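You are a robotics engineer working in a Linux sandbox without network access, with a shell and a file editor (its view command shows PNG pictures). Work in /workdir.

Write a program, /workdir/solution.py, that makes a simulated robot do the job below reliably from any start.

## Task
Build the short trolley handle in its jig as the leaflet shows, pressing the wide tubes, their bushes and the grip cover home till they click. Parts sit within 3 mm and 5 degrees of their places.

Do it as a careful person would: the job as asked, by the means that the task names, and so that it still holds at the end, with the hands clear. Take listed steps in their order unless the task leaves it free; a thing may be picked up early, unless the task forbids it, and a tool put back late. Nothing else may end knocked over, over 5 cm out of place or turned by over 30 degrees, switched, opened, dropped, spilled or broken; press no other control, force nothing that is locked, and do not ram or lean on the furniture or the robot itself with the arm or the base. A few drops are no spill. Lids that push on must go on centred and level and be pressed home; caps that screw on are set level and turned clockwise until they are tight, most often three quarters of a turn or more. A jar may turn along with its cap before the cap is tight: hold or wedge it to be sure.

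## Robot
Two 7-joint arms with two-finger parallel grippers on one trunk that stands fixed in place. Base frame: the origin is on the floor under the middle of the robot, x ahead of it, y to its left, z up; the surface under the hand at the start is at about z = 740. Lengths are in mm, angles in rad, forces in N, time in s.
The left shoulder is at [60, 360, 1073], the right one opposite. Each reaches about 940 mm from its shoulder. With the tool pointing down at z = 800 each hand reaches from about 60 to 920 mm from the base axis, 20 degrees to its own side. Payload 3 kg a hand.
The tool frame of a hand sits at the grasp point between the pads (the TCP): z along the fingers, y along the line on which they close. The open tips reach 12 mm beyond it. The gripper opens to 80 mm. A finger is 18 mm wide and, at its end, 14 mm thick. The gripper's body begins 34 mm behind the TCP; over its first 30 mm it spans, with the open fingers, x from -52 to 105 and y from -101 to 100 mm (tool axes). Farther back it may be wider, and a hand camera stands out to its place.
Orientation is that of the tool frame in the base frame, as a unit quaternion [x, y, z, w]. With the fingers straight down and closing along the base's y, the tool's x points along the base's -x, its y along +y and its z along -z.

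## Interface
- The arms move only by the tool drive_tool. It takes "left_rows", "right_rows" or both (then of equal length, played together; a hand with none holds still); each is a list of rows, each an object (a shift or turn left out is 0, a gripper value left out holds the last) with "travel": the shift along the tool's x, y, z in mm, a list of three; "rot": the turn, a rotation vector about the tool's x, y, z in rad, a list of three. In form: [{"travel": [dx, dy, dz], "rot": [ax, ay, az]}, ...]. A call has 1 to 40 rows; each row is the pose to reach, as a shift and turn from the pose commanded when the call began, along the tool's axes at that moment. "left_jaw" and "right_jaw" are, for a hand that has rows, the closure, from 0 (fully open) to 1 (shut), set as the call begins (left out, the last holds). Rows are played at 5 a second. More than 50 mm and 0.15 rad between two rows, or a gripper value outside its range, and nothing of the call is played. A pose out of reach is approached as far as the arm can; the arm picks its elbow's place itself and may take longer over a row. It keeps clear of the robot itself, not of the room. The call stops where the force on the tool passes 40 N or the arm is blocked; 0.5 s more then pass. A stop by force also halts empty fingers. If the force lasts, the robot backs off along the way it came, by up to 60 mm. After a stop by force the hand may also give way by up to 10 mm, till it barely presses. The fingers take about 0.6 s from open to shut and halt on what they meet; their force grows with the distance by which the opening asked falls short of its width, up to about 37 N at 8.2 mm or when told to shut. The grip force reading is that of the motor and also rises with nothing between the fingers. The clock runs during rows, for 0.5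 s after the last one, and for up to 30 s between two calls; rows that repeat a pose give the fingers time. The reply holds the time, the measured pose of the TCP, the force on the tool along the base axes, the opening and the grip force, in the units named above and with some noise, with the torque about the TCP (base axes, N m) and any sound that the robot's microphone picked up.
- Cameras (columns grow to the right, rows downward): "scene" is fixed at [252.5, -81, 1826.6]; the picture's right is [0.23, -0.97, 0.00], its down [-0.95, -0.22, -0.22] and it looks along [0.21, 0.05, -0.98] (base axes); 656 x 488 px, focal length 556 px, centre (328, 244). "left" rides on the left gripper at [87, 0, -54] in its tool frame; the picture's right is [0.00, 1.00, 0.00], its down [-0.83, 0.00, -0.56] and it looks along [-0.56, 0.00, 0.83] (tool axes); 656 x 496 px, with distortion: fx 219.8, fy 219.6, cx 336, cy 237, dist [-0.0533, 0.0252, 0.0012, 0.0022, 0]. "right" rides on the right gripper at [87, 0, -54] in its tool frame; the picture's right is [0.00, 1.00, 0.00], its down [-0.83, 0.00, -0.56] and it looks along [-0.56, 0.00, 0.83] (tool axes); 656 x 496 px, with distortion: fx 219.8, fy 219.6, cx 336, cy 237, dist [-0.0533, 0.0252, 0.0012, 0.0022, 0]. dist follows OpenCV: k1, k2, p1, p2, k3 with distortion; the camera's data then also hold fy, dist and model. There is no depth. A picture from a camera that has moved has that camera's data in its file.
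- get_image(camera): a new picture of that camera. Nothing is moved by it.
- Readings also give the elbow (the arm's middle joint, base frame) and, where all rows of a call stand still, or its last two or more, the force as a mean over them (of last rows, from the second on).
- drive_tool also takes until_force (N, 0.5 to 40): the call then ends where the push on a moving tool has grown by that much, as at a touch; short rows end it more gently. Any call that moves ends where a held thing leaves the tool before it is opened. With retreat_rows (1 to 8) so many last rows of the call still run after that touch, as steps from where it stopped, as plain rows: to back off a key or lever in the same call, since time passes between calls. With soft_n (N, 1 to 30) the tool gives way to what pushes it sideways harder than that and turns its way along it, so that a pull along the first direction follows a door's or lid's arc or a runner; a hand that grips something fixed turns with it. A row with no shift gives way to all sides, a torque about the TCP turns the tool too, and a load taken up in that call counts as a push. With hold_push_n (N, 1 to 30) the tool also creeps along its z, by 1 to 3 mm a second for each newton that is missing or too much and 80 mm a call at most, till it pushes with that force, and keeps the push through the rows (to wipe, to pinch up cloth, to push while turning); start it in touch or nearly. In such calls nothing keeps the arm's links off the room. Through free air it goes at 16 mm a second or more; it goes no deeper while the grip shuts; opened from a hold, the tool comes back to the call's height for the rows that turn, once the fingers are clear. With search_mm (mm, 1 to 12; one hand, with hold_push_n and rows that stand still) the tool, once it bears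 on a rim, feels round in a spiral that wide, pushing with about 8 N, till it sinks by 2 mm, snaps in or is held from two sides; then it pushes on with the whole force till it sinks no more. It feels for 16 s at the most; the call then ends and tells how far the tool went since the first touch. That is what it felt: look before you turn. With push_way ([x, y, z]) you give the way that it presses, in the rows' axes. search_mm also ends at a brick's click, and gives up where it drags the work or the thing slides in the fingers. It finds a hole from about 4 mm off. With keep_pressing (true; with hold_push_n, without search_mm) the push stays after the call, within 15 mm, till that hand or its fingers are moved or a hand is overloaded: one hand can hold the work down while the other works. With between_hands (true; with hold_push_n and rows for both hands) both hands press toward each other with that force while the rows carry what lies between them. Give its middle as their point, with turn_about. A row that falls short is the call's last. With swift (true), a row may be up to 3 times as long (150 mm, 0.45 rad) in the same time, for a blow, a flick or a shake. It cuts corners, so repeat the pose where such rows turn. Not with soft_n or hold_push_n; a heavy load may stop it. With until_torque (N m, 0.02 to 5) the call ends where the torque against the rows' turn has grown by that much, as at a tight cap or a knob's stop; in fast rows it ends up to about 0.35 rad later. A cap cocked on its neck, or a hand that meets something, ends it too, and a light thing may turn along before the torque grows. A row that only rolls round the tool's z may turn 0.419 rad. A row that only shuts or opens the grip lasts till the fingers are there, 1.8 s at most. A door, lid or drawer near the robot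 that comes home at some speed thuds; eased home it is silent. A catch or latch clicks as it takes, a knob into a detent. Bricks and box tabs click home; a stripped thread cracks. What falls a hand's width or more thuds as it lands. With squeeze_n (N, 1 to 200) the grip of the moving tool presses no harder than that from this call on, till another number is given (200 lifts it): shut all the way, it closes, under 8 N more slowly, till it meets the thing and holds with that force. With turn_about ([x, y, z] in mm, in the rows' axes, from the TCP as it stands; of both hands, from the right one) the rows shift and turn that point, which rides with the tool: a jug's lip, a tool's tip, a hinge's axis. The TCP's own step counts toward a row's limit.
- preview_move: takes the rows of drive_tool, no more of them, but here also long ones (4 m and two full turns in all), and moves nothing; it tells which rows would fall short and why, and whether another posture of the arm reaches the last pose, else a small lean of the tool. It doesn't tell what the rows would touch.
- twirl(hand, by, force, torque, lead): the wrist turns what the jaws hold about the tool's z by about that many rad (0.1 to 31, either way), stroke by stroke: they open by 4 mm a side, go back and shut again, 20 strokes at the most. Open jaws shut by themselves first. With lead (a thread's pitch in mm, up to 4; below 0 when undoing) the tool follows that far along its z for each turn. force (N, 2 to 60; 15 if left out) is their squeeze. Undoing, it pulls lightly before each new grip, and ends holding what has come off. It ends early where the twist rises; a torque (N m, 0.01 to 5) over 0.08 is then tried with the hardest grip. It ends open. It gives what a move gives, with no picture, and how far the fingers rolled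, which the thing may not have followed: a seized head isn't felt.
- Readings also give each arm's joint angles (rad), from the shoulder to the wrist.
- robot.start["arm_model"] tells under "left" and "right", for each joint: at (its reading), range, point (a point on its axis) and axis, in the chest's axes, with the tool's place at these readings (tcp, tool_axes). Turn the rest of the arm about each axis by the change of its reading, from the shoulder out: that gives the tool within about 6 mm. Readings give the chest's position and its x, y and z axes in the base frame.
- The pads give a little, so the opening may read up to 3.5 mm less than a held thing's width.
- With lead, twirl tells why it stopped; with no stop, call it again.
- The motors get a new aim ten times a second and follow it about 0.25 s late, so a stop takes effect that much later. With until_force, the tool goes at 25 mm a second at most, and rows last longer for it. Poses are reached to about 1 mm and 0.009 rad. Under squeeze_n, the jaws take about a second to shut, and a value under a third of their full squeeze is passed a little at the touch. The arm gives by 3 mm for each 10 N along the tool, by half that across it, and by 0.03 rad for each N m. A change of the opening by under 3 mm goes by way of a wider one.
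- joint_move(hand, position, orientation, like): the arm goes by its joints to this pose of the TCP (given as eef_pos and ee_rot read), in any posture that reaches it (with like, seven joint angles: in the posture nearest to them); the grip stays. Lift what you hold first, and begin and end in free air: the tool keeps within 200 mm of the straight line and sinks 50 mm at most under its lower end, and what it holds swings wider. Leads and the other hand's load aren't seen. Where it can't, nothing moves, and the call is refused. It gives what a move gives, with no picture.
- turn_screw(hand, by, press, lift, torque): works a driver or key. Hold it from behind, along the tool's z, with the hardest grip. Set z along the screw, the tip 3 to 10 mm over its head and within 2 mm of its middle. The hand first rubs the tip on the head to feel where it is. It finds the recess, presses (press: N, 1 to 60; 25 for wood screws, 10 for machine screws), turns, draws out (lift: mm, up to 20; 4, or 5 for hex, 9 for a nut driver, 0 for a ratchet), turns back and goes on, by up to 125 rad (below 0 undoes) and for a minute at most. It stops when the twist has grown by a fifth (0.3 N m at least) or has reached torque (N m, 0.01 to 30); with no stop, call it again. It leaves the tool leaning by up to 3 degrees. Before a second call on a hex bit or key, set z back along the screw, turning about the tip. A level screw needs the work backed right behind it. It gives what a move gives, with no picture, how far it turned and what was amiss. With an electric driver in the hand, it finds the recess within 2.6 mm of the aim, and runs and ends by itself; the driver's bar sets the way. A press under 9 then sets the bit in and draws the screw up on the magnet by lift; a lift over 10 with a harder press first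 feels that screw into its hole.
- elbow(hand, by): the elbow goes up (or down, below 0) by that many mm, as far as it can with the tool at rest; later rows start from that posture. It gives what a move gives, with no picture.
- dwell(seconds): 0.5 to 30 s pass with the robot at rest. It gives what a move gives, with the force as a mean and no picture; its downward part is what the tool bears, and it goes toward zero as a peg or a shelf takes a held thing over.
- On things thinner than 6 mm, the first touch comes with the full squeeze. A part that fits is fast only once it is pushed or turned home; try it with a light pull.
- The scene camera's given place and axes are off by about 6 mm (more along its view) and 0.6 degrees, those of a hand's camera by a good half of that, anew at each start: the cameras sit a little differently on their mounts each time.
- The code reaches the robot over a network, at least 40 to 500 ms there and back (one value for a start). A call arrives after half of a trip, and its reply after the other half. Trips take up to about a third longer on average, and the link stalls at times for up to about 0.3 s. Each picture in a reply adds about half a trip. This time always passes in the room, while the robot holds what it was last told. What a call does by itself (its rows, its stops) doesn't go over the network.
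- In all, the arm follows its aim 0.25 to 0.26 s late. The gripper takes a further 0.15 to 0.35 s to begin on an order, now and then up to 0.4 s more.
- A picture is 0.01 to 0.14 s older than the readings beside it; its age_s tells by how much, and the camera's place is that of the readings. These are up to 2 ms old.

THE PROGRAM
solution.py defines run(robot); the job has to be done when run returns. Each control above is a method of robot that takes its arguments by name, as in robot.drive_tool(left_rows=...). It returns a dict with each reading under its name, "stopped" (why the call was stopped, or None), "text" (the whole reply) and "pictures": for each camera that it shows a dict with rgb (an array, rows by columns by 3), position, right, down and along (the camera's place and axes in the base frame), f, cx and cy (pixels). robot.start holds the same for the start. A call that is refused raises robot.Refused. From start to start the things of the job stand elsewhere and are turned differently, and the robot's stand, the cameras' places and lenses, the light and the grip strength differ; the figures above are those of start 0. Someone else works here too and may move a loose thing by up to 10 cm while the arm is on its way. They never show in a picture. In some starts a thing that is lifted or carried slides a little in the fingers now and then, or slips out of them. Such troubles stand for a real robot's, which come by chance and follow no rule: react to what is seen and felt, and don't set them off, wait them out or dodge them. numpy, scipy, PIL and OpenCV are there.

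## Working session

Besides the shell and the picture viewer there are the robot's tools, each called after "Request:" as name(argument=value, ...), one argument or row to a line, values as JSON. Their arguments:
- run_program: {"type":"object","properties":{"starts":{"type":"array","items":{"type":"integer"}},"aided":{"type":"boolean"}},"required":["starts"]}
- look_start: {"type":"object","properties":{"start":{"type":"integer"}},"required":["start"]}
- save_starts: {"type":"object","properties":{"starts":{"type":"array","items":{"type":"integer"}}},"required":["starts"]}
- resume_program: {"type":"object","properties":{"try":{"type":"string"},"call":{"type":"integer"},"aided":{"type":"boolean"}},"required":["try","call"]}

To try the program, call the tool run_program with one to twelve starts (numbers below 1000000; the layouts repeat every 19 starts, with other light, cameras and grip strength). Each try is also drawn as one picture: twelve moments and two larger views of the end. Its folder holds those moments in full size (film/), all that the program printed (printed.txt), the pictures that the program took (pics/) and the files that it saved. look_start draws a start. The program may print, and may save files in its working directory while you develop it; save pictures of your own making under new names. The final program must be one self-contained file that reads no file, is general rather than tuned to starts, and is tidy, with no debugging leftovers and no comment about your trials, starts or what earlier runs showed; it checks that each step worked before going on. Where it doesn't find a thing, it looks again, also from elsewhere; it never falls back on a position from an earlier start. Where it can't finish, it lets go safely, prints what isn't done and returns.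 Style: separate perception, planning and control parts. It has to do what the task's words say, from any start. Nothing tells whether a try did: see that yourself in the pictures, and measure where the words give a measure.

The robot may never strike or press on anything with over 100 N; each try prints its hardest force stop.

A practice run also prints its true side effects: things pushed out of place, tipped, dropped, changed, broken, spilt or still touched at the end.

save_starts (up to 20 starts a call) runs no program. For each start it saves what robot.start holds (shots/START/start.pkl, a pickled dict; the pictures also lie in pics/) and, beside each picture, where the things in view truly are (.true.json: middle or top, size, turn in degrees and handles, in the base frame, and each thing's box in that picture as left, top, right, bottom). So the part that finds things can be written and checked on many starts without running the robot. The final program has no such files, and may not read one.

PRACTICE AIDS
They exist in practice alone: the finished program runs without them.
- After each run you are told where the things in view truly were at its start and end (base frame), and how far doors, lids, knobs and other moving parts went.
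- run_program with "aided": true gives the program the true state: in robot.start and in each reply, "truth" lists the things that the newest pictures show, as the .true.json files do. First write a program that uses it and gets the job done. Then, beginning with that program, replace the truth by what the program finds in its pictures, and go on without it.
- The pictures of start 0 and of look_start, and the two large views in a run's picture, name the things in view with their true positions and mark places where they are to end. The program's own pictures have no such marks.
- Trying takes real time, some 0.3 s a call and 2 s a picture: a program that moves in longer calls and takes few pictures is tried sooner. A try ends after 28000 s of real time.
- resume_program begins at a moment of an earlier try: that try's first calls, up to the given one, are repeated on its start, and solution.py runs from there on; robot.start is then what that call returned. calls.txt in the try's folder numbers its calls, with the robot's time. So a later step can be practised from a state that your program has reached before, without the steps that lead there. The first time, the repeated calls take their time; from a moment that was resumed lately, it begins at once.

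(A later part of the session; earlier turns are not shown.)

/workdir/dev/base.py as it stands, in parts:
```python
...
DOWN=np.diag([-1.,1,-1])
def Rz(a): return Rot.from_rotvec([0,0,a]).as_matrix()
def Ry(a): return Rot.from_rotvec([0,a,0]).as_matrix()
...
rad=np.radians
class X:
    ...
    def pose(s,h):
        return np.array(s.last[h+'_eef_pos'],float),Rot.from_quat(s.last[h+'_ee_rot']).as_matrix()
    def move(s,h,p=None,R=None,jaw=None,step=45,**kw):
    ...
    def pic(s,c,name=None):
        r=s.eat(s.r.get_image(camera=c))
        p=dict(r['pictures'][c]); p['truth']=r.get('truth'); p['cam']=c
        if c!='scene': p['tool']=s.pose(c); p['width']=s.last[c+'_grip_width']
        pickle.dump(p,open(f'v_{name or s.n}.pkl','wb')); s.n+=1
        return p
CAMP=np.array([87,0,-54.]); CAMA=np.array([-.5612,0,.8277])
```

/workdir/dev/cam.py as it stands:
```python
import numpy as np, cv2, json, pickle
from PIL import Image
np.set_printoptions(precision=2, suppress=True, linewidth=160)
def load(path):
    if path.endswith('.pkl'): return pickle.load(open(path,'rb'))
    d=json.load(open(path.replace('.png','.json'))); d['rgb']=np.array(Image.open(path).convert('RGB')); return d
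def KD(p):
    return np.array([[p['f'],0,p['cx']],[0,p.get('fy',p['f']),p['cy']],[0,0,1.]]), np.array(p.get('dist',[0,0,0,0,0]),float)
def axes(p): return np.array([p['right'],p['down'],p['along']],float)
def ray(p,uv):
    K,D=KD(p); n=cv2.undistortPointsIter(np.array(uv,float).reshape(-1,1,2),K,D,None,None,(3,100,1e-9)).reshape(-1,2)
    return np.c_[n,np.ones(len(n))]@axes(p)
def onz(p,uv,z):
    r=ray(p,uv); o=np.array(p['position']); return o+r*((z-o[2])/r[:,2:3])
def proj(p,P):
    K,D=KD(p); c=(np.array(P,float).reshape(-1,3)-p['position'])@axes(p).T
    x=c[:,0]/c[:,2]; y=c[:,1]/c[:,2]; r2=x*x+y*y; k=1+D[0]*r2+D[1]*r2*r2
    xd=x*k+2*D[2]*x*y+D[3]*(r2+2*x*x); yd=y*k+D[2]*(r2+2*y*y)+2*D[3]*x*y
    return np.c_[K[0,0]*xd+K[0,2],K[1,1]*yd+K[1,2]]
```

Request:
run_program(
  starts=[0],
  aided=true,
)

```text
start 0: the program ran to its end; ended at 24 s after 23 calls; force stops 0; side effects: none; picture: runs/005_start0/film.png
truly, at the start (base frame, mm): foot bracket middle [419.0, 268.0, 757.0], turned -96.0 degrees; top bezel middle [505.0, 308.0, 746.0], turned -88.0 degrees; grip shell middle [577.0, 226.0, 762.0], turned 88.0 degrees; button bar middle [444.0, -226.0, 750.0], turned 174.0 degrees; narrow tube middle [576.0, -276.0, 808.0], turned -88.0 degrees; push rod middle [579.0, -336.0, 800.0], turned -88.0 degrees; return spring middle [460.0, -271.0, 751.0], turned 56.0 degrees; narrow tube middle [636.0, -274.0, 808.0], turned -88.0 degrees; push rod middle [639.0, -334.0, 800.0], turned -88.0 degrees; return spring middle [786.0, -329.0, 751.0], turned -7.0 degrees; grip cover middle [677.0, 150.0, 749.0], turned 68.0 degrees; wide tube middle [627.0, -130.0, 780.0], turned -136.0 degrees; guide bush middle [414.0, -67.0,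 751.0], turned 110.0 degrees; wide tube middle [712.0, -20.0, 780.0], turned 39.0 degrees; guide bush middle [734.0, -306.0, 751.0], turned 178.0 degrees; spring stand middle [495.0, -352.0, 748.0], turned -90.0 degrees
truly, at the end (base frame, mm): foot bracket middle [419.0, 268.0, 757.0], turned -96.0 degrees; top bezel middle [505.0, 308.0, 746.0], turned -88.0 degrees; grip shell middle [577.0, 226.0, 762.0], turned 88.0 degrees; button bar middle [444.0, -226.0, 750.0], turned 174.0 degrees; narrow tube middle [576.0, -276.0, 808.0], turned -88.0 degrees; push rod middle [579.0, -336.0, 800.0], turned -88.0 degrees; return spring middle [460.0, -271.0, 751.0], turned 56.0 degrees; narrow tube middle [636.0, -274.0, 808.0], turned -88.0 degrees; push rod middle [639.0, -334.0, 800.0], turned -88.0 degrees; return spring middle [786.0, -329.0, 751.0], turned -7.0 degrees; grip cover middle [677.0, 150.0, 749.0], turned 68.0 degrees; wide tube middle [627.0, -130.0, 780.0], turned -136.0 degrees; guide bush middle [414.0, -67.0, 751.0], turned 110.0 degrees; wide tube middle [712.0, -20.0, 780.0], turned 39.0 degrees; guide bush middle [734.0, -306.0, 751.0], turned 178.0 degrees; leaflet middle [888.0, -31.0, 873.0], turned -84.0 degrees
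[885.33 121.2  971.67] [883.9, 120.8, 970.1]
[897.52  21.95 971.67] [887.8, 92.9, 970.7]
[909.71 -77.31 971.67] [888.0, 92.2, 970.9]
[ 921.9  -176.56  971.67] [886.7, 90.1, 970.2]
[ 877.49 -182.02  905.34] [885.6, 86.7, 969.4]
[865.31 -82.76 905.34] [881.9, 76.1, 965.3]
[853.12  16.49 905.34] [851.9, 14.0, 908.4]
[840.93 115.75 905.34] [843.1, 114.0, 906.6]
[796.63 110.31 857.05] [795.1, 110.7, 854.4]
[808.81  11.05 857.05] [808.6, 13.4, 858.5]
[821.   -88.2  857.05] [815.4, -57.4, 856.6]
```

```bash
cd /workdir; python3 -c "
import sys; sys.path.insert(0,'dev')
from cam import *
ims=[]
for n in ['00','01','11','10','21','22']:
    p=load(f'runs/005_start0/v_{n}.pkl'); ims.append(cv2.resize(p['rgb'][::-1,::-1][120:440,100:560],None,fx=2,fy=2,interpolation=cv2.INTER_CUBIC))
Image.fromarray(np.vstack([np.hstack(ims[i:i+2]) for i in (0,2,4)])).save('pics/m.png')
"
```

```text
(no output)
```

View /workdir/pics/m.png

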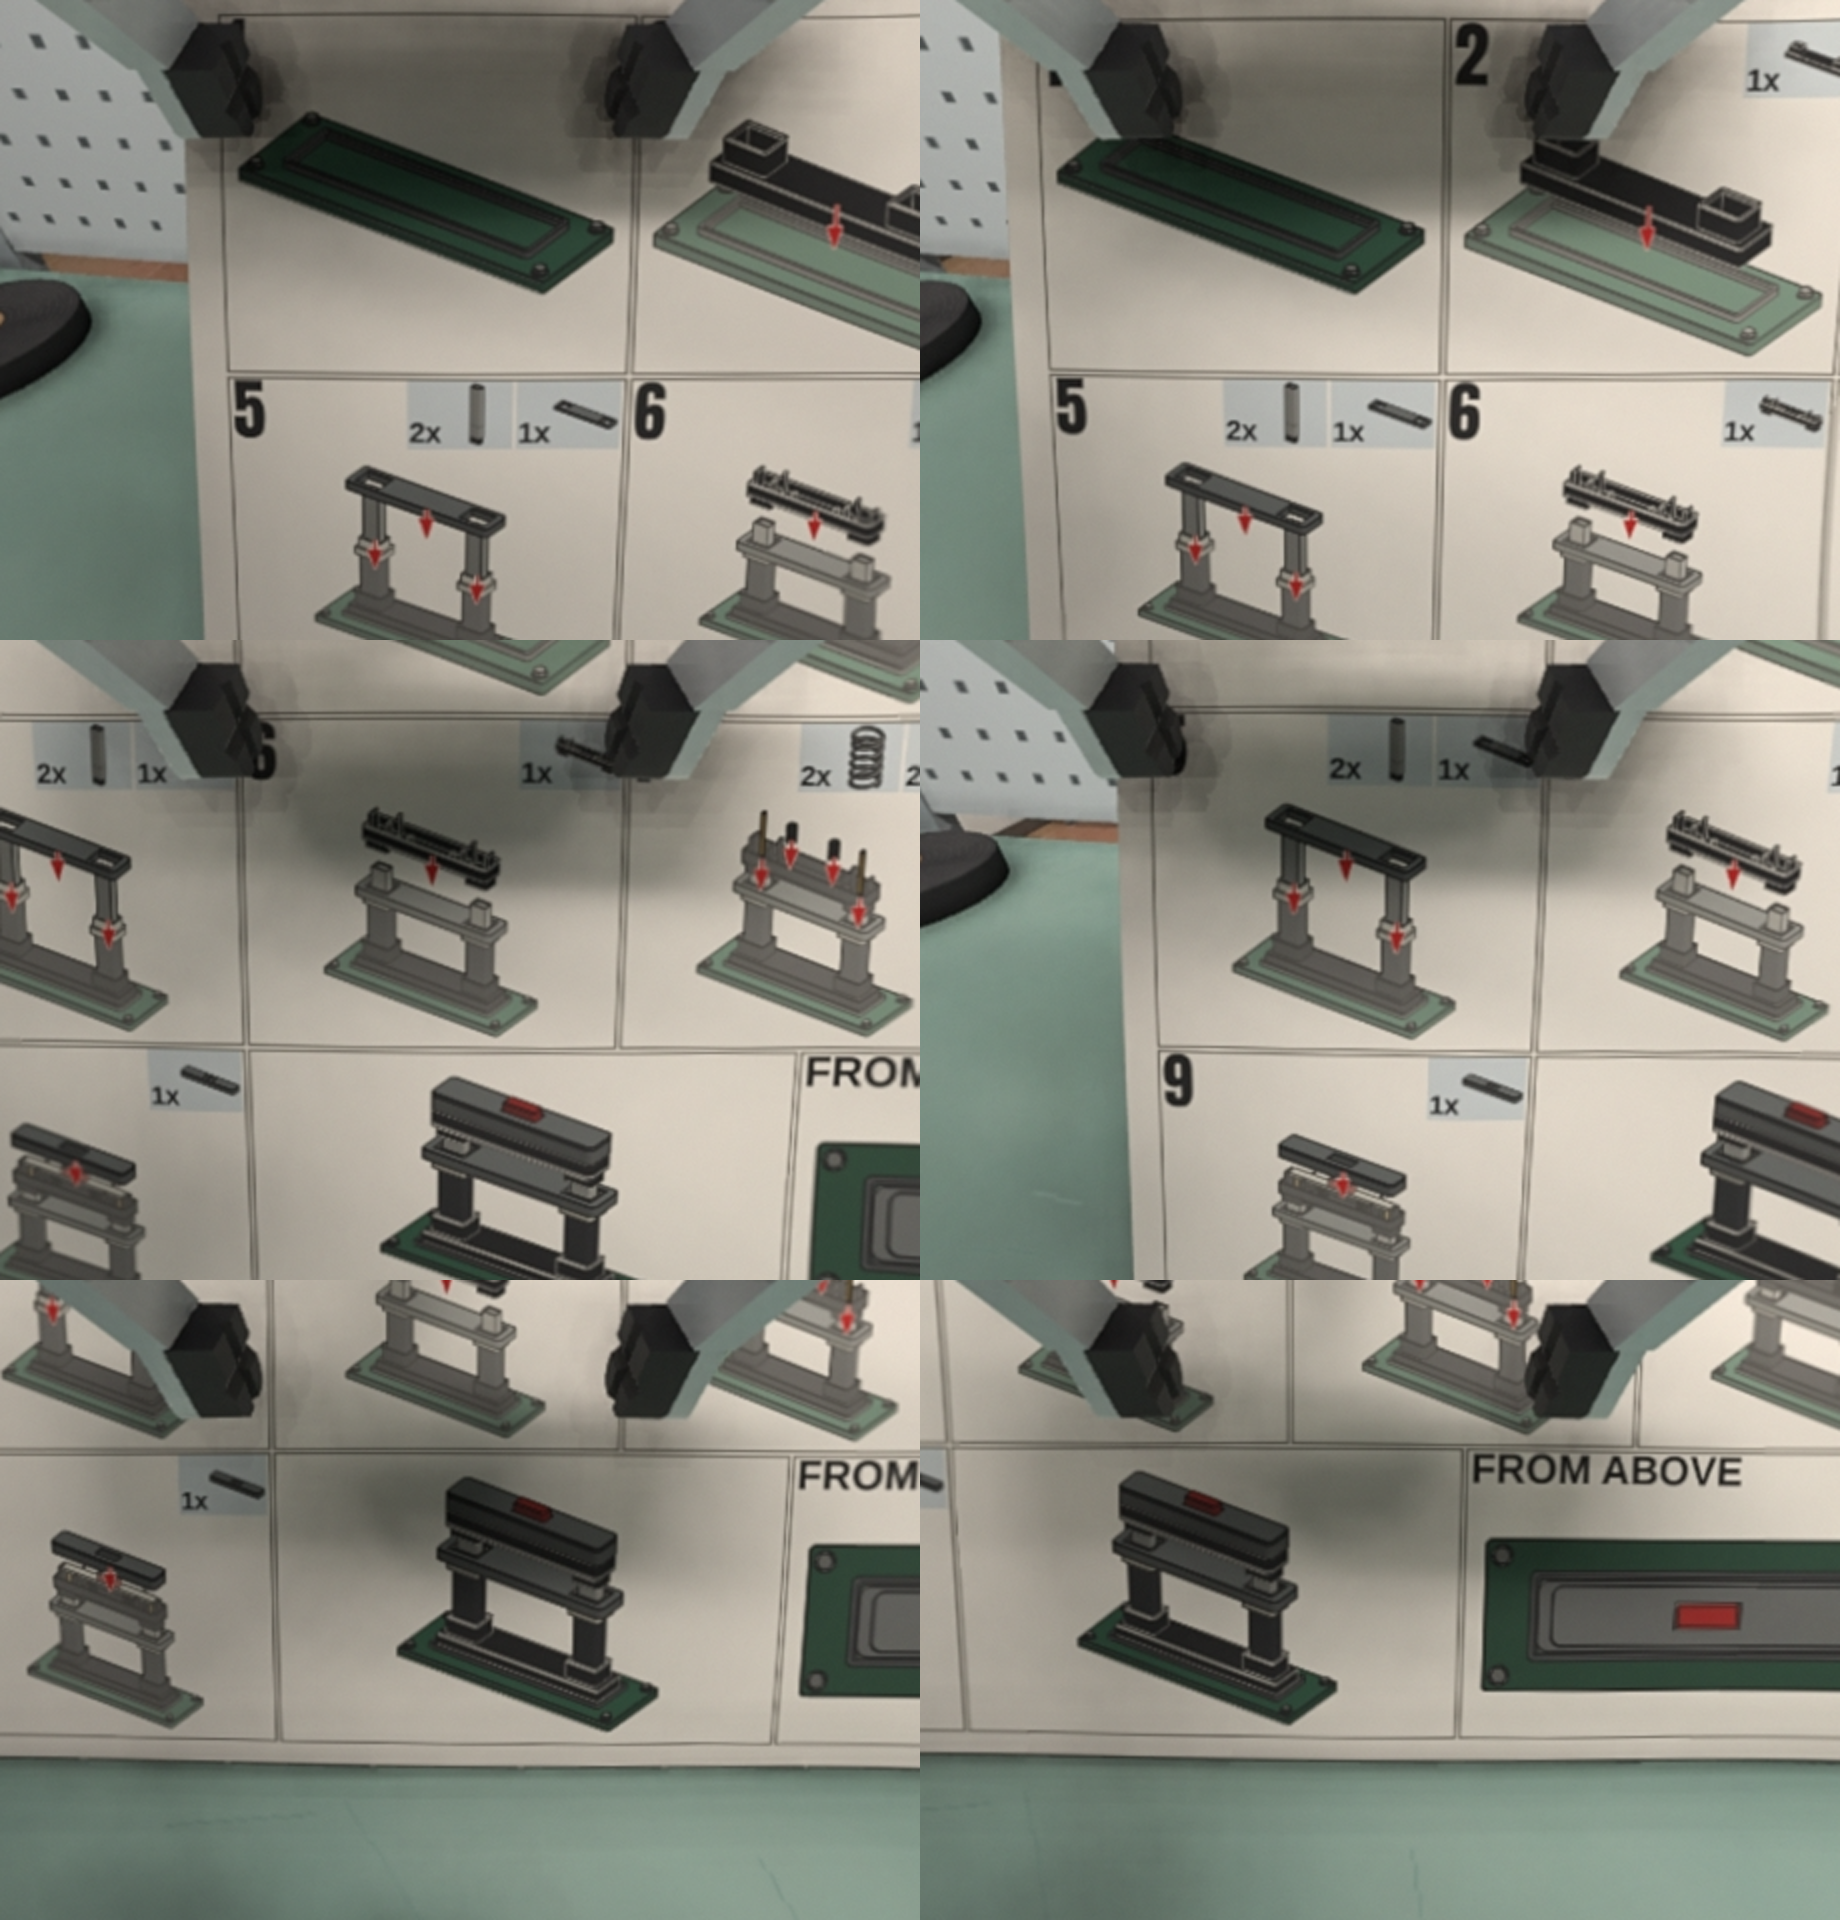

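```bash
cd /workdir; python3 -c "
from PIL import Image
ims=[Image.open(f'shots/{i}/pics/000_{c}.png').crop((0,0,656,400)).resize((492,300)) for i in range(1,13) for c in ('right','left')]
W=Image.new('RGB',(492*4,300*6))
for i,im in enumerate(ims): W.paste(im,((i%4)*492,(i//4)*300))
W.save('pics/m.png')
import json
for i in range(19):
  for c in ('left','right'):
    d=json.load(open(f'shots/{i}/pics/000_{c}.json'))
    import pickle,numpy as np
    st=pickle.load(open(f'shots/{i}/start.pkl','rb'))
    if i<6: print(i,c,d['f'],d['fy'],d['cx'],d['cy'],d['dist'],np.array(d['position'])-st[c+'_eef_pos'],d['along'])
"
```

```text
0 left 219.8 219.6 336.0 237.0 [-0.0533, 0.0252, 0.0012, 0.0022, 0] [-87.4  -0.7  52.8] [0.5612, -0.0004, -0.8277]
0 right 219.8 219.6 336.0 237.0 [-0.0533, 0.0252, 0.0012, 0.0022, 0] [-85.8  -0.9  53.3] [0.561, -0.0003, -0.8278]
1 left 219.8 219.6 336.0 237.0 [-0.0533, 0.0252, 0.0012, 0.0022, 0] [-85.4  -0.3  52.9] [0.5614, 0.0008, -0.8276]
1 right 219.8 219.6 336.0 237.0 [-0.0533, 0.0252, 0.0012, 0.0022, 0] [-86.    0.6  52.9] [0.5617, 0.0009, -0.8274]
2 left 219.8 219.6 336.0 237.0 [-0.0533, 0.0252, 0.0012, 0.0022, 0] [-87.1  -0.5  52.7] [0.563, -0.0006, -0.8264]
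2 right 219.8 219.6 336.0 237.0 [-0.0533, 0.0252, 0.0012, 0.0022, 0] [-86.3  -0.6  52.8] [0.5633, -0.0008, -0.8262]
3 left 219.8 219.6 336.0 237.0 [-0.0533, 0.0252, 0.0012, 0.0022, 0] [-86.1  -0.9  52.4] [0.562, -0.0015, -0.8272]
3 right 219.8 219.6 336.0 237.0 [-0.0533, 0.0252, 0.0012, 0.0022, 0] [-85.7   0.   52.8] [0.5621, -0.0016, -0.8271]
4 left 219.8 219.6 336.0 237.0 [-0.0533, 0.0252, 0.0012, 0.0022, 0] [-87.6  -0.2  52.7] [0.5616, -0.0012, -0.8274]
4 right 219.8 219.6 336.0 237.0 [-0.0533, 0.0252, 0.0012, 0.0022, 0] [-86.9  -0.7  52.9] [0.5617, -0.001, -0.8274]
5 left 219.8 219.6 336.0 237.0 [-0.0533, 0.0252, 0.0012, 0.0022, 0] [-86.4   0.9  53. ] [0.5608, -0.0003, -0.8279]
5 right 219.8 219.6 336.0 237.0 [-0.0533, 0.0252, 0.0012, 0.0022, 0] [-87.    0.2  53.2] [0.5608, -0.0006, -0.828]
```

View /workdir/pics/m.png

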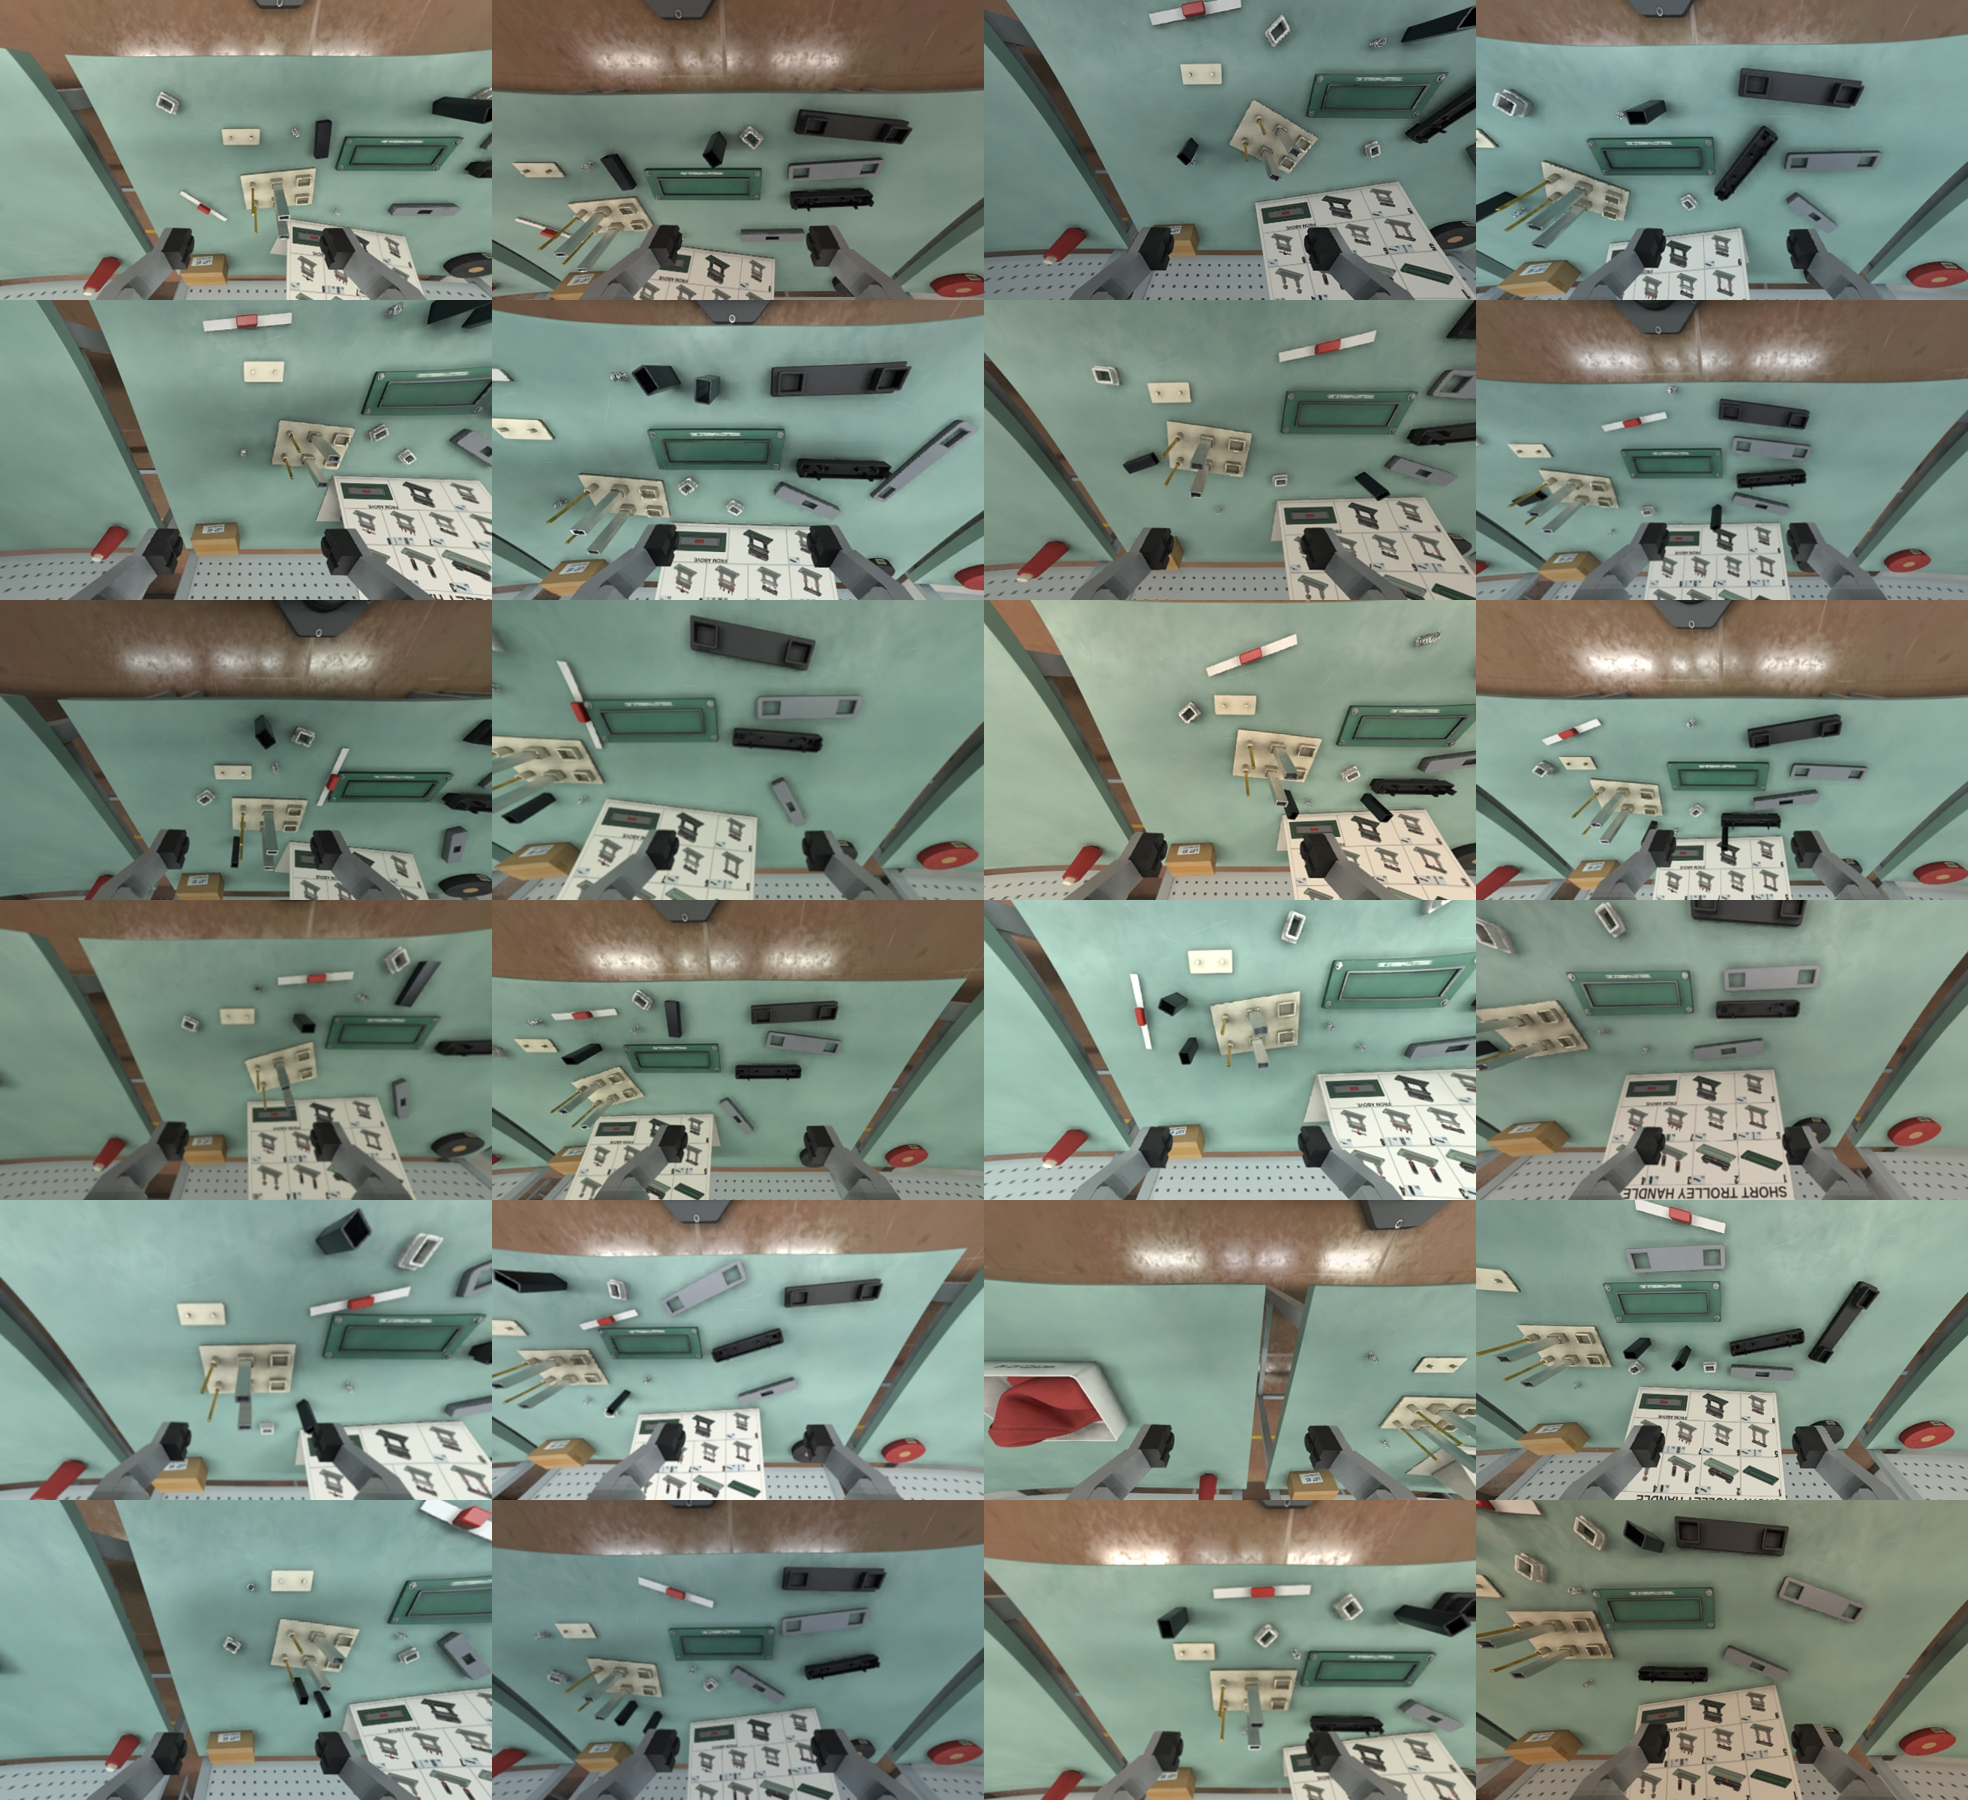

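```bash
cd /workdir; cat >> dev/base.py <<'E'
def look(x,h,c,yaw=0,pitch=0,name=None,up=None):
    R=Rz(rad(yaw))@Ry(rad(-pitch))@DOWN
    p=np.array(c,float)-R@CAMP
    if up:
        q,_=x.pose(h)
        if q[2]<up-5: x.move(h,[q[0],q[1],up])
        x.move(h,[p[0],p[1],up],R)
    r=x.move(h,p,R)
    print(name,p,np.array(r[h+'_eef_pos'])-p,r[h+'_ft_force'])
    x.r.dwell(seconds=0.5) if False else None
    return x.pic(h,name)
E
cat > dev/e3.py <<'E'
def run(robot):
    x=X(robot)
    t=time.time()
    L='left';R='right'
    look(x,L,[520,30,930],name='jig0')
    look(x,L,[520,100,850],name='jig1')
    look(x,L,[567,180,840],name='shell0')
    look(x,L,[567,215,840],name='shell1')
    look(x,L,[567,246,840],name='shell2')
    look(x,L,[567,312,840],name='shell3')
    look(x,L,[510,290,860],name='shell4',up=815)
    look(x,L,[510,200,860],name='shell5')
    look(x,L,[414,120,850],name='foot0')
    look(x,L,[414,187,830],name='foot1')
    look(x,L,[414,257,825],name='foot2')
    look(x,L,[360,240,850],name='foot3',up=810)
    look(x,L,[505,432,830],name='bezel0',up=830)
    look(x,L,[569,405,830],name='bezel1')
    look(x,L,[664,204,840],name='cover0',up=830)
    look(x,L,[620,204,840],name='cover1')
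    look(x,L,[682,30,850],name='bush0')
    look(x,L,[640,30,815],name='bush1')
    look(x,L,[600,30,815],name='bush2')
    x.move(L,[690,30,950]); x.move(L,[560,350,950])
    look(x,R,[420,-384,830],name='bar0',up=950)
    look(x,R,[380,-384,815],name='bar1')
    look(x,R,[460,-352,830],name='sstand0')
    look(x,R,[410,-160,825],name='spring0')
    look(x,R,[370,-160,812],name='spring1')
    look(x,R,[412,-64,890],name='tube0',up=900)
    look(x,R,[650,-160,950],name='stand0',up=900)
    look(x,R,[627,-227,945],name='stand1')
    look(x,R,[621,-287,945],name='stand2')
    look(x,R,[560,-240,945],name='stand3')
    look(x,R,[470,-240,900],name='stand4')
    print('time',time.time()-t)
    x.move(R,[500,-240,950])
    r=x.move(R,[530,-30,900],Rz(rad(90))@DOWN)
    p0=np.array(r['right_eef_pos'])
    def show(tag,r): print(tag,np.array(r['right_eef_pos'])-p0,r['right_ee_rot'],r['right_ft_force'],r['right_joint angles'])
    for i in range(3): show('dwell',robot.dwell(seconds=1))
    for ax in range(3):
        for s in [1]*5+[-1]*8+[1]*3:
            d=[0,0,0]; d[ax]=0.4*s
            show(d,robot.drive_tool(right_rows=[{'travel':d}]))
    print('time',time.time()-t)
E
cat dev/base.py dev/e3.py > solution.py
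```

```text
(no output)
```

Request:
run_program(
  starts=[3],
  aided=true,
)

```text
start 3: the program ran to its end; ended at 102 s after 128 calls; force stops 0; side effects: none; picture: runs/006_start3/film.png
truly, at the start (base frame, mm): foot bracket middle [414.0, 187.0, 757.0], turned -88.0 degrees; top bezel middle [569.0, 405.0, 746.0], turned -23.0 degrees; grip shell middle [567.0, 246.0, 762.0], turned 89.0 degrees; button bar middle [420.0, -384.0, 750.0], turned -86.0 degrees; narrow tube middle [627.0, -227.0, 808.0], turned -96.0 degrees; push rod middle [621.0, -287.0, 800.0], turned -96.0 degrees; return spring middle [672.0, -398.0, 751.0], turned 60.0 degrees; narrow tube middle [687.0, -233.0, 808.0], turned -96.0 degrees; push rod middle [681.0, -293.0, 800.0], turned -96.0 degrees; return spring middle [410.0, -140.0, 751.0], turned -68.0 degrees; grip cover middle [664.0, 204.0, 749.0], turned 63.0 degrees; wide tube middle [412.0, -64.0, 780.0], turned -155.0 degrees; guide bush middle [682.0, 30.0, 751.0], turned -127.0 degrees; wide tube middle [424.0, 2.0, 780.0], turned -10.0 degrees; guide bush middle [618.0, -72.0, 751.0], turned -53.0 degrees; spring stand middle [495.0, -352.0, 748.0], turned -90.0 degrees
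truly, at the end (base frame, mm): foot bracket middle [414.0, 187.0, 757.0], turned -88.0 degrees; top bezel middle [569.0, 405.0, 746.0], turned -23.0 degrees; grip shell middle [567.0, 246.0, 762.0], turned 89.0 degrees; narrow tube middle [627.0, -227.0, 808.0], turned -96.0 degrees; push rod middle [621.0, -287.0, 800.0], turned -96.0 degrees; return spring middle [672.0, -398.0, 751.0], turned 60.0 degrees; narrow tube middle [687.0, -233.0, 808.0], turned -96.0 degrees; push rod middle [681.0, -293.0, 800.0], turned -96.0 degrees; return spring middle [410.0, -140.0, 751.0], turned -68.0 degrees; grip cover middle [664.0, 204.0, 749.0], turned 63.0 degrees; wide tube middle [412.0, -64.0, 780.0], turned -155.0 degrees; guide bush middle [682.0, 30.0, 751.0], turned -127.0 degrees; wide tube middle [424.0, 2.0, 780.0], turned -10.0 degrees; guide bush middle [618.0, -72.0, 751.0], turned -53.0 degrees; tube stand middle [657.0, -226.0, 755.0], turned -96.0 degrees; leaflet middle [863.0, 50.0, 873.0], turned -91.0 degrees
3, 2.129, -0.12, 0.709, -0.881]
[0, 0.4, 0] [-0.2 -0.1  2.4] [0.708, -0.706, -0.002, 0.003] [1.0, 0.5, 0.1] [0.361, 0.325, 0.253, 2.129, -0.12, 0.709, -0.881]
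[0, 0.4, 0] [-0.2 -0.1  2.4] [0.708, -0.706, -0.002, 0.003] [0.8, 0.3, 0.2] [0.361, 0.325, 0.253, 2.129, -0.12, 0.709, -0.881]
[0, 0.4, 0] [-0.2 -0.1  2.4] [0.708, -0.706, -0.002, 0.003] [-0.2, -0.3, -0.7] [0.361, 0.325, 0.253, 2.129, -0.12, 0.709, -0.881]
[0, 0, 0.4] [-0.2 -0.1  2.4] [0.708, -0.706, -0.002, 0.003] [0.7, 0.5, -0.1] [0.361, 0.325, 0.253, 2.129, -0.12, 0.709, -0.881]
[0, 0, 0.4] [-0.2 -0.1  2.4] [0.708, -0.706, -0.002, 0.003] [-0.4, 0.2, -0.9] [0.361, 0.325, 0.253, 2.129, -0.12, 0.709, -0.881]
[0, 0, 0.4] [-0.2 -0.1  1.3] [0.708, -0.706, -0.002, 0.003] [-0.4, -0.4, 0.8] [0.363, 0.326, 0.251, 2.129, -0.12, 0.707, -0.881]
[0, 0, 0.4] [-0.2 -0.1  1.3] [0.708, -0.706, -0.002, 0.003] [-0.4, -0.7, 0.3] [0.363, 0.326, 0.251, 2.129, -0.12, 0.707, -0.881]
[0, 0, 0.4] [-0.1  0.   0.4] [0.708, -0.706, -0.002, 0.003] [0.6, -1.2, -0.1] [0.363, 0.328, 0.251, 2.129, -0.122, 0.705, -0.88]
[0, 0, -0.4] [-0.1  0.   0.4] [0.708, -0.706, -0.002, 0.003] [0.4, 0.2, 0.0] [0.363, 0.328, 0.251, 2.129, -0.122, 0.705, -0.88]
[0, 0, -0.4] [-0.1  0.   0.5] [0.708, -0.706, -0.002, 0.003] [-0.2, -0.3, -0.6] [0.363, 0.328, 0.251, 2.129, -0.122, 0.705, -0.88]
[0, 0, -0.4] [-1.3 -0.4  1.5] [0.708, -0.706, -0.002, 0.003] [0.3, 1.1, 0.8] [0.363, 0.323, 0.253, 2.133, -0.12, 0.705, -0.88]
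[0, 0, -0.4] [-1.2 -0.4  1.4] [0.708, -0.706, -0.002, 0.003] [0.2, 0.0, -0.4] [0.363, 0.325, 0.253, 2.133, -0.12, 0.705, -0.88]
[0, 0, -0.4] [-1.1 -0.4  2.3] [0.708, -0.706, -0.002, 0.003] [-0.3, -0.2, -0.4] [0.361, 0.321, 0.253, 2.133, -0.12, 0.707, -0.881]
[0, 0, -0.4] [-1.1 -0.4  2.2] [0.708, -0.706, -0.002, 0.003] [0.1, 0.3, -0.3] [0.361, 0.321, 0.253, 2.133, -0.12, 0.707, -0.881]
[0, 0, -0.4] [ 0.  -0.3  3.4] [0.708, -0.706, -0.002, 0.003] [-0.1, 0.6, 1.0] [0.361, 0.323, 0.253, 2.129, -0.119, 0.71, -0.881]
[0, 0, -0.4] [ 0.  -0.3  3.4] [0.708, -0.706, -0.002, 0.003] [0.6, 0.8, -0.3] [0.361, 0.323, 0.253, 2.129, -0.119, 0.71, -0.881]
[0, 0, 0.4] [ 0.  -0.3  3.4] [0.708, -0.706, -0.002, 0.003] [0.4, 0.1, -1.5] [0.361, 0.323, 0.253, 2.129, -0.119, 0.71, -0.881]
[0, 0, 0.4] [ 0.  -0.3  3.4] [0.708, -0.706, -0.002, 0.003] [-0.1, 0.3, -0.3] [0.361, 0.323, 0.253, 2.129, -0.119, 0.71, -0.881]
[0, 0, 0.4] [-0.8 -0.3  2.5] [0.709, -0.705, -0.002, 0.003] [0.5, -1.0, 0.2] [0.361, 0.323, 0.253, 2.131, -0.12, 0.709, -0.881]
time 56.20426678657532
```

```bash
cd /workdir; cat runs/006_start3/printed.txt
```

```text
jig0 [607.  30. 876.] [ 0.8  0.2 -1.3] [0.3, 0.2, 0.0]
jig1 [607. 100. 796.] [-0.7 -1.3  1.4] [0.1, 0.0, -0.7]
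shell0 [654. 180. 786.] [ 1.   2.1 -0.3] [-0.1, 0.3, -0.1]
shell1 [654. 215. 786.] [-0.6  0.8  0.3] [0.0, 1.6, 0.6]
shell2 [654. 246. 786.] [0.9 0.4 0.1] [0.1, -0.4, 0.4]
shell3 [654. 312. 786.] [-1.  -1.6 -1.6] [-0.2, -0.5, 0.1]
shell4 [597. 290. 806.] [-0.1 -0.7  0.9] [0.8, -0.8, 0.7]
shell5 [597. 200. 806.] [-0.4  0.4  1.7] [-0.1, 0.4, -0.1]
foot0 [501. 120. 796.] [0.  0.3 0.5] [0.7, -0.6, -0.4]
foot1 [501. 187. 776.] [-1.5 -0.4 -2.2] [-0.2, 1.1, -0.7]
foot2 [501. 257. 771.] [0.1 0.6 0.9] [-0.8, 0.2, -0.2]
foot3 [447. 240. 796.] [-0.5  0.   0.4] [0.5, -0.4, -0.5]
bezel0 [592. 432. 776.] [-1.  -0.3 -1. ] [-0.3, -1.4, 0.0]
bezel1 [656. 405. 776.] [-0.1  0.6  2. ] [-0.7, 0.3, -1.0]
cover0 [751. 204. 786.] [ 0.4 -0.3 -0.7] [-0.1, 0.4, 0.8]
cover1 [707. 204. 786.] [-2.5 -0.5 -0.1] [0.4, 0.1, 0.1]
bush0 [769.  30. 796.] [-0.1  0.9 -0.1] [0.0, -0.5, 0.1]
bush1 [727.  30. 761.] [ 1.4 -0.5  0.5] [0.1, -0.4, 0.3]
bush2 [687.  30. 761.] [ 2.2 -0.9  0.3] [0.8, -0.3, 0.0]
bar0 [ 507. -384.  776.] [-0.7 -0.2  0.5] [-0.8, 0.6, 0.3]
bar1 [ 467. -384.  761.] [1.3 0.5 0.5] [0.4, 0.3, 0.6]
sstand0 [ 547. -352.  776.] [-0.5 -1.4 -0.7] [-0.3, 0.6, -0.2]
spring0 [ 497. -160.  771.] [ 0.8 -0.7 -0.3] [-0.1, 0.2, 0.3]
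spring1 [ 457. -160.  758.] [-0.8  1.4 -0.1] [-0.2, 0.8, -1.1]
tube0 [499. -64. 836.] [-0.5  1.7 -0.6] [0.1, -0.5, 0.0]
stand0 [ 737. -160.  896.] [-0.5  0.8 -1. ] [-0.8, 1.6, 0.0]
stand1 [ 714. -227.  891.] [ 1.2  0.  -0.2] [0.5, 0.2, 0.5]
stand2 [ 708. -287.  891.] [0.2 1.  0.3] [0.2, -0.6, -0.5]
stand3 [ 647. -240.  891.] [-0.7 -0.4  1.6] [0.0, 0.1, -0.5]
stand4 [ 557. -240.  846.] [-0.5  1.8 -1.7] [-0.5, -0.1, -0.8]
time 38.70294785499573
dwell [ 0.   0.  -0.1] [0.708, -0.706, -0.002, 0.003] [0.1, 0.4, 0.1] [0.363, 0.33, 0.251, 2.129, -0.122, 0.703, -0.88]
dwell [ 0.   0.  -0.1] [0.708, -0.706, -0.002, 0.003] [-0.4, 0.6, 0.3] [0.363, 0.33, 0.251, 2.129, -0.122, 0.703, -0.88]
dwell [ 0.   0.  -0.1] [0.708, -0.706, -0.002, 0.003] [0.1, -0.2, 1.0] [0.363, 0.33, 0.251, 2.129, -0.122, 0.703, -0.88]
[0.4, 0, 0] [-0.1 -0.1  0.8] [0.708, -0.706, -0.002, 0.003] [1.3, 0.7, 0.5] [0.363, 0.326, 0.251, 2.129, -0.12, 0.705, -0.88]
[0.4, 0, 0] [ 0.  -1.5  1.7] [0.708, -0.706, -0.002, 0.003] [0.0, -0.5, -0.2] [0.361, 0.323, 0.251, 2.131, -0.119, 0.707, -0.883]
[0.4, 0, 0] [ 0.  -1.5  1.7] [0.708, -0.706, -0.002, 0.003] [-0.6, 0.2, 0.2] [0.361, 0.323, 0.251, 2.131, -0.119, 0.707, -0.883]
[0.4, 0, 0] [ 0.  -1.5  1.7] [0.708, -0.706, -0.002, 0.003] [-0.2, -0.1, -0.4] [0.361, 0.323, 0.251, 2.131, -0.119, 0.707, -0.883]
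[0.4, 0, 0] [ 0.  -1.5  1.7] [0.708, -0.706, -0.002, 0.003] [0.0, 0.4, 0.1] [0.361, 0.323, 0.251, 2.131, -0.119, 0.707, -0.883]
[-0.4, 0, 0] [ 0.  -1.5  1.7] [0.708, -0.706, -0.002, 0.003] [-0.1, 0.1, 0.1] [0.361, 0.323, 0.251, 2.131, -0.119, 0.707, -0.883]
[-0.4, 0, 0] [-0.1 -0.5  1.7] [0.708, -0.706, -0.002, 0.003] [-0.3, -0.6, 0.0] [0.363, 0.325, 0.251, 2.129, -0.12, 0.707, -0.881]
[-0.4, 0, 0] [-0.2 -0.4  1.5] [0.708, -0.706, -0.002, 0.003] [0.4, -0.8, -0.6] [0.363, 0.325, 0.251, 2.129, -0.12, 0.707, -0.881]
[-0.4, 0, 0] [-0.2 -0.4  1.6] [0.708, -0.706, -0.002, 0.003] [-0.3, -0.3, -0.5] [0.363, 0.325, 0.251, 2.129, -0.12, 0.707, -0.881]
[-0.4, 0, 0] [-0.3  0.5  1.7] [0.708, -0.706, -0.002, 0.003] [-0.9, -0.1, 1.1] [0.363, 0.326, 0.251, 2.128, -0.12, 0.709, -0.88]
[-0.4, 0, 0] [-1.3  0.5  1.7] [0.708, -0.706, -0.002, 0.003] [-0.5, -1.4, 0.0] [0.363, 0.323, 0.253, 2.131, -0.12, 0.707, -0.88]
[-0.4, 0, 0] [-1.3  0.4  1.8] [0.708, -0.706, -0.002, 0.003] [-0.3, -0.4, -0.7] [0.363, 0.323, 0.253, 2.131, -0.12, 0.707, -0.88]
[-0.4, 0, 0] [-0.9  0.9  1.9] [0.709, -0.705, -0.002, 0.003] [-0.1, 0.5, 1.3] [0.365, 0.325, 0.253, 2.128, -0.12, 0.709, -0.878]
[0.4, 0, 0] [-0.8  0.8  1.9] [0.708, -0.706, -0.002, 0.003] [-0.5, 0.8, -0.4] [0.365, 0.325, 0.253, 2.128, -0.12, 0.709, -0.878]
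[0.4, 0, 0] [-0.8  0.8  1.9] [0.708, -0.706, -0.002, 0.003] [0.2, -0.3, 0.5] [0.365, 0.325, 0.253, 2.128, -0.12, 0.709, -0.878]
[0.4, 0, 0] [-0.6 -0.3  1.7] [0.708, -0.706, -0.002, 0.003] [-0.6, -0.7, 0.1] [0.363, 0.325, 0.253, 2.129, -0.12, 0.707, -0.881]
[0, 0.4, 0] [-1.8 -0.2  3. ] [0.708, -0.706, -0.002, 0.003] [-0.1, 0.8, -0.3] [0.363, 0.319, 0.253, 2.133, -0.119, 0.709, -0.88]
[0, 0.4, 0] [-1.8 -0.1  2.9] [0.708, -0.706, -0.002, 0.003] [0.1, -0.3, 0.5] [0.363, 0.319, 0.253, 2.133, -0.119, 0.709, -0.88]
[0, 0.4, 0] [-2.4 -0.3  1.9] [0.709, -0.705, -0.002, 0.003] [-0.4, 0.2, -0.4] [0.363, 0.319, 0.253, 2.136, -0.119, 0.705, -0.88]
[0, 0.4, 0] [-2.1  0.7  2.4] [0.708, -0.706, -0.002, 0.003] [-0.9, 0.5, 0.6] [0.365, 0.321, 0.253, 2.133, -0.12, 0.707, -0.878]
[0, 0.4, 0] [-2.1  0.7  2.4] [0.708, -0.706, -0.002, 0.003] [-1.6, 0.2, -0.1] [0.365, 0.321, 0.253, 2.133, -0.12, 0.707, -0.878]
[0, -0.4, 0] [-2.1  0.7  2.4] [0.708, -0.706, -0.002, 0.003] [0.4, -0.6, -0.5] [0.365, 0.321, 0.253, 2.133, -0.12, 0.707, -0.878]
[0, -0.4, 0] [-2.  -0.4  2.1] [0.708, -0.706, -0.002, 0.003] [-0.3, -0.6, -0.2] [0.363, 0.319, 0.253, 2.135, -0.119, 0.705, -0.88]
[0, -0.4, 0] [-1.1 -0.4  2.3] [0.708, -0.706, -0.002, 0.003] [0.0, -0.5, -0.3] [0.363, 0.323, 0.253, 2.131, -0.12, 0.707, -0.881]
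[0, -0.4, 0] [-1.1 -0.4  2.2] [0.708, -0.706, -0.002, 0.003] [0.1, -0.4, 0.3] [0.363, 0.323, 0.253, 2.133, -0.12, 0.707, -0.881]
[0, -0.4, 0] [-1.  -0.4  2.2] [0.708, -0.706, -0.002, 0.003] [-0.3, 0.2, -0.3] [0.363, 0.323, 0.253, 2.133, -0.12, 0.707, -0.881]
[0, -0.4, 0] [-0.2  0.7  2.5] [0.708, -0.706, -0.002, 0.003] [0.2, -0.7, 0.3] [0.363, 0.325, 0.253, 2.126, -0.12, 0.71, -0.88]
[0, -0.4, 0] [-0.2 -0.2  2.4] [0.708, -0.706, -0.002, 0.003] [-0.3, 0.5, 0.8] [0.361, 0.325, 0.253, 2.129, -0.12, 0.709, -0.881]
[0, -0.4, 0] [-0.2 -0.1  2.4] [0.708, -0.706, -0.002, 0.003] [-0.4, -0.6, 0.2] [0.361, 0.325, 0.253, 2.129, -0.12, 0.709, -0.881]
[0, 0.4, 0] [-0.2 -0.1  2.4] [0.708, -0.706, -0.002, 0.003] [1.0, 0.5, 0.1] [0.361, 0.325, 0.253, 2.129, -0.12, 0.709, -0.881]
[0, 0.4, 0] [-0.2 -0.1  2.4] [0.708, -0.706, -0.002, 0.003] [0.8, 0.3, 0.2] [0.361, 0.325, 0.253, 2.129, -0.12, 0.709, -0.881]
[0, 0.4, 0] [-0.2 -0.1  2.4] [0.708, -0.706, -0.002, 0.003] [-0.2, -0.3, -0.7] [0.361, 0.325, 0.253, 2.129, -0.12, 0.709, -0.881]
[0, 0, 0.4] [-0.2 -0.1  2.4] [0.708, -0.706, -0.002, 0.003] [0.7, 0.5, -0.1] [0.361, 0.325, 0.253, 2.129, -0.12, 0.709, -0.881]
[0, 0, 0.4] [-0.2 -0.1  2.4] [0.708, -0.706, -0.002, 0.003] [-0.4, 0.2, -0.9] [0.361, 0.325, 0.253, 2.129, -0.12, 0.709, -0.881]
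[0, 0, 0.4] [-0.2 -0.1  1.3] [0.708, -0.706, -0.002, 0.003] [-0.4, -0.4, 0.8] [0.363, 0.326, 0.251, 2.129, -0.12, 0.707, -0.881]
[0, 0, 0.4] [-0.2 -0.1  1.3] [0.708, -0.706, -0.002, 0.003] [-0.4, -0.7, 0.3] [0.363, 0.326, 0.251, 2.129, -0.12, 0.707, -0.881]
[0, 0, 0.4] [-0.1  0.   0.4] [0.708, -0.706, -0.002, 0.003] [0.6, -1.2, -0.1] [0.363, 0.328, 0.251, 2.129, -0.122, 0.705, -0.88]
[0, 0, -0.4] [-0.1  0.   0.4] [0.708, -0.706, -0.002, 0.003] [0.4, 0.2, 0.0] [0.363, 0.328, 0.251, 2.129, -0.122, 0.705, -0.88]
[0, 0, -0.4] [-0.1  0.   0.5] [0.708, -0.706, -0.002, 0.003] [-0.2, -0.3, -0.6] [0.363, 0.328, 0.251, 2.129, -0.122, 0.705, -0.88]
[0, 0, -0.4] [-1.3 -0.4  1.5] [0.708, -0.706, -0.002, 0.003] [0.3, 1.1, 0.8] [0.363, 0.323, 0.253, 2.133, -0.12, 0.705, -0.88]
[0, 0, -0.4] [-1.2 -0.4  1.4] [0.708, -0.706, -0.002, 0.003] [0.2, 0.0, -0.4] [0.363, 0.325, 0.253, 2.133, -0.12, 0.705, -0.88]
[0, 0, -0.4] [-1.1 -0.4  2.3] [0.708, -0.706, -0.002, 0.003] [-0.3, -0.2, -0.4] [0.361, 0.321, 0.253, 2.133, -0.12, 0.707, -0.881]
[0, 0, -0.4] [-1.1 -0.4  2.2] [0.708, -0.706, -0.002, 0.003] [0.1, 0.3, -0.3] [0.361, 0.321, 0.253, 2.133, -0.12, 0.707, -0.881]
[0, 0, -0.4] [ 0.  -0.3  3.4] [0.708, -0.706, -0.002, 0.003] [-0.1, 0.6, 1.0] [0.361, 0.323, 0.253, 2.129, -0.119, 0.71, -0.881]
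[0, 0, -0.4] [ 0.  -0.3  3.4] [0.708, -0.706, -0.002, 0.003] [0.6, 0.8, -0.3] [0.361, 0.323, 0.253, 2.129, -0.119, 0.71, -0.881]
[0, 0, 0.4] [ 0.  -0.3  3.4] [0.708, -0.706, -0.002, 0.003] [0.4, 0.1, -1.5] [0.361, 0.323, 0.253, 2.129, -0.119, 0.71, -0.881]
[0, 0, 0.4] [ 0.  -0.3  3.4] [0.708, -0.706, -0.002, 0.003] [-0.1, 0.3, -0.3] [0.361, 0.323, 0.253, 2.129, -0.119, 0.71, -0.881]
[0, 0, 0.4] [-0.8 -0.3  2.5] [0.709, -0.705, -0.002, 0.003] [0.5, -1.0, 0.2] [0.361, 0.323, 0.253, 2.131, -0.12, 0.709, -0.881]
time 56.20426678657532
```

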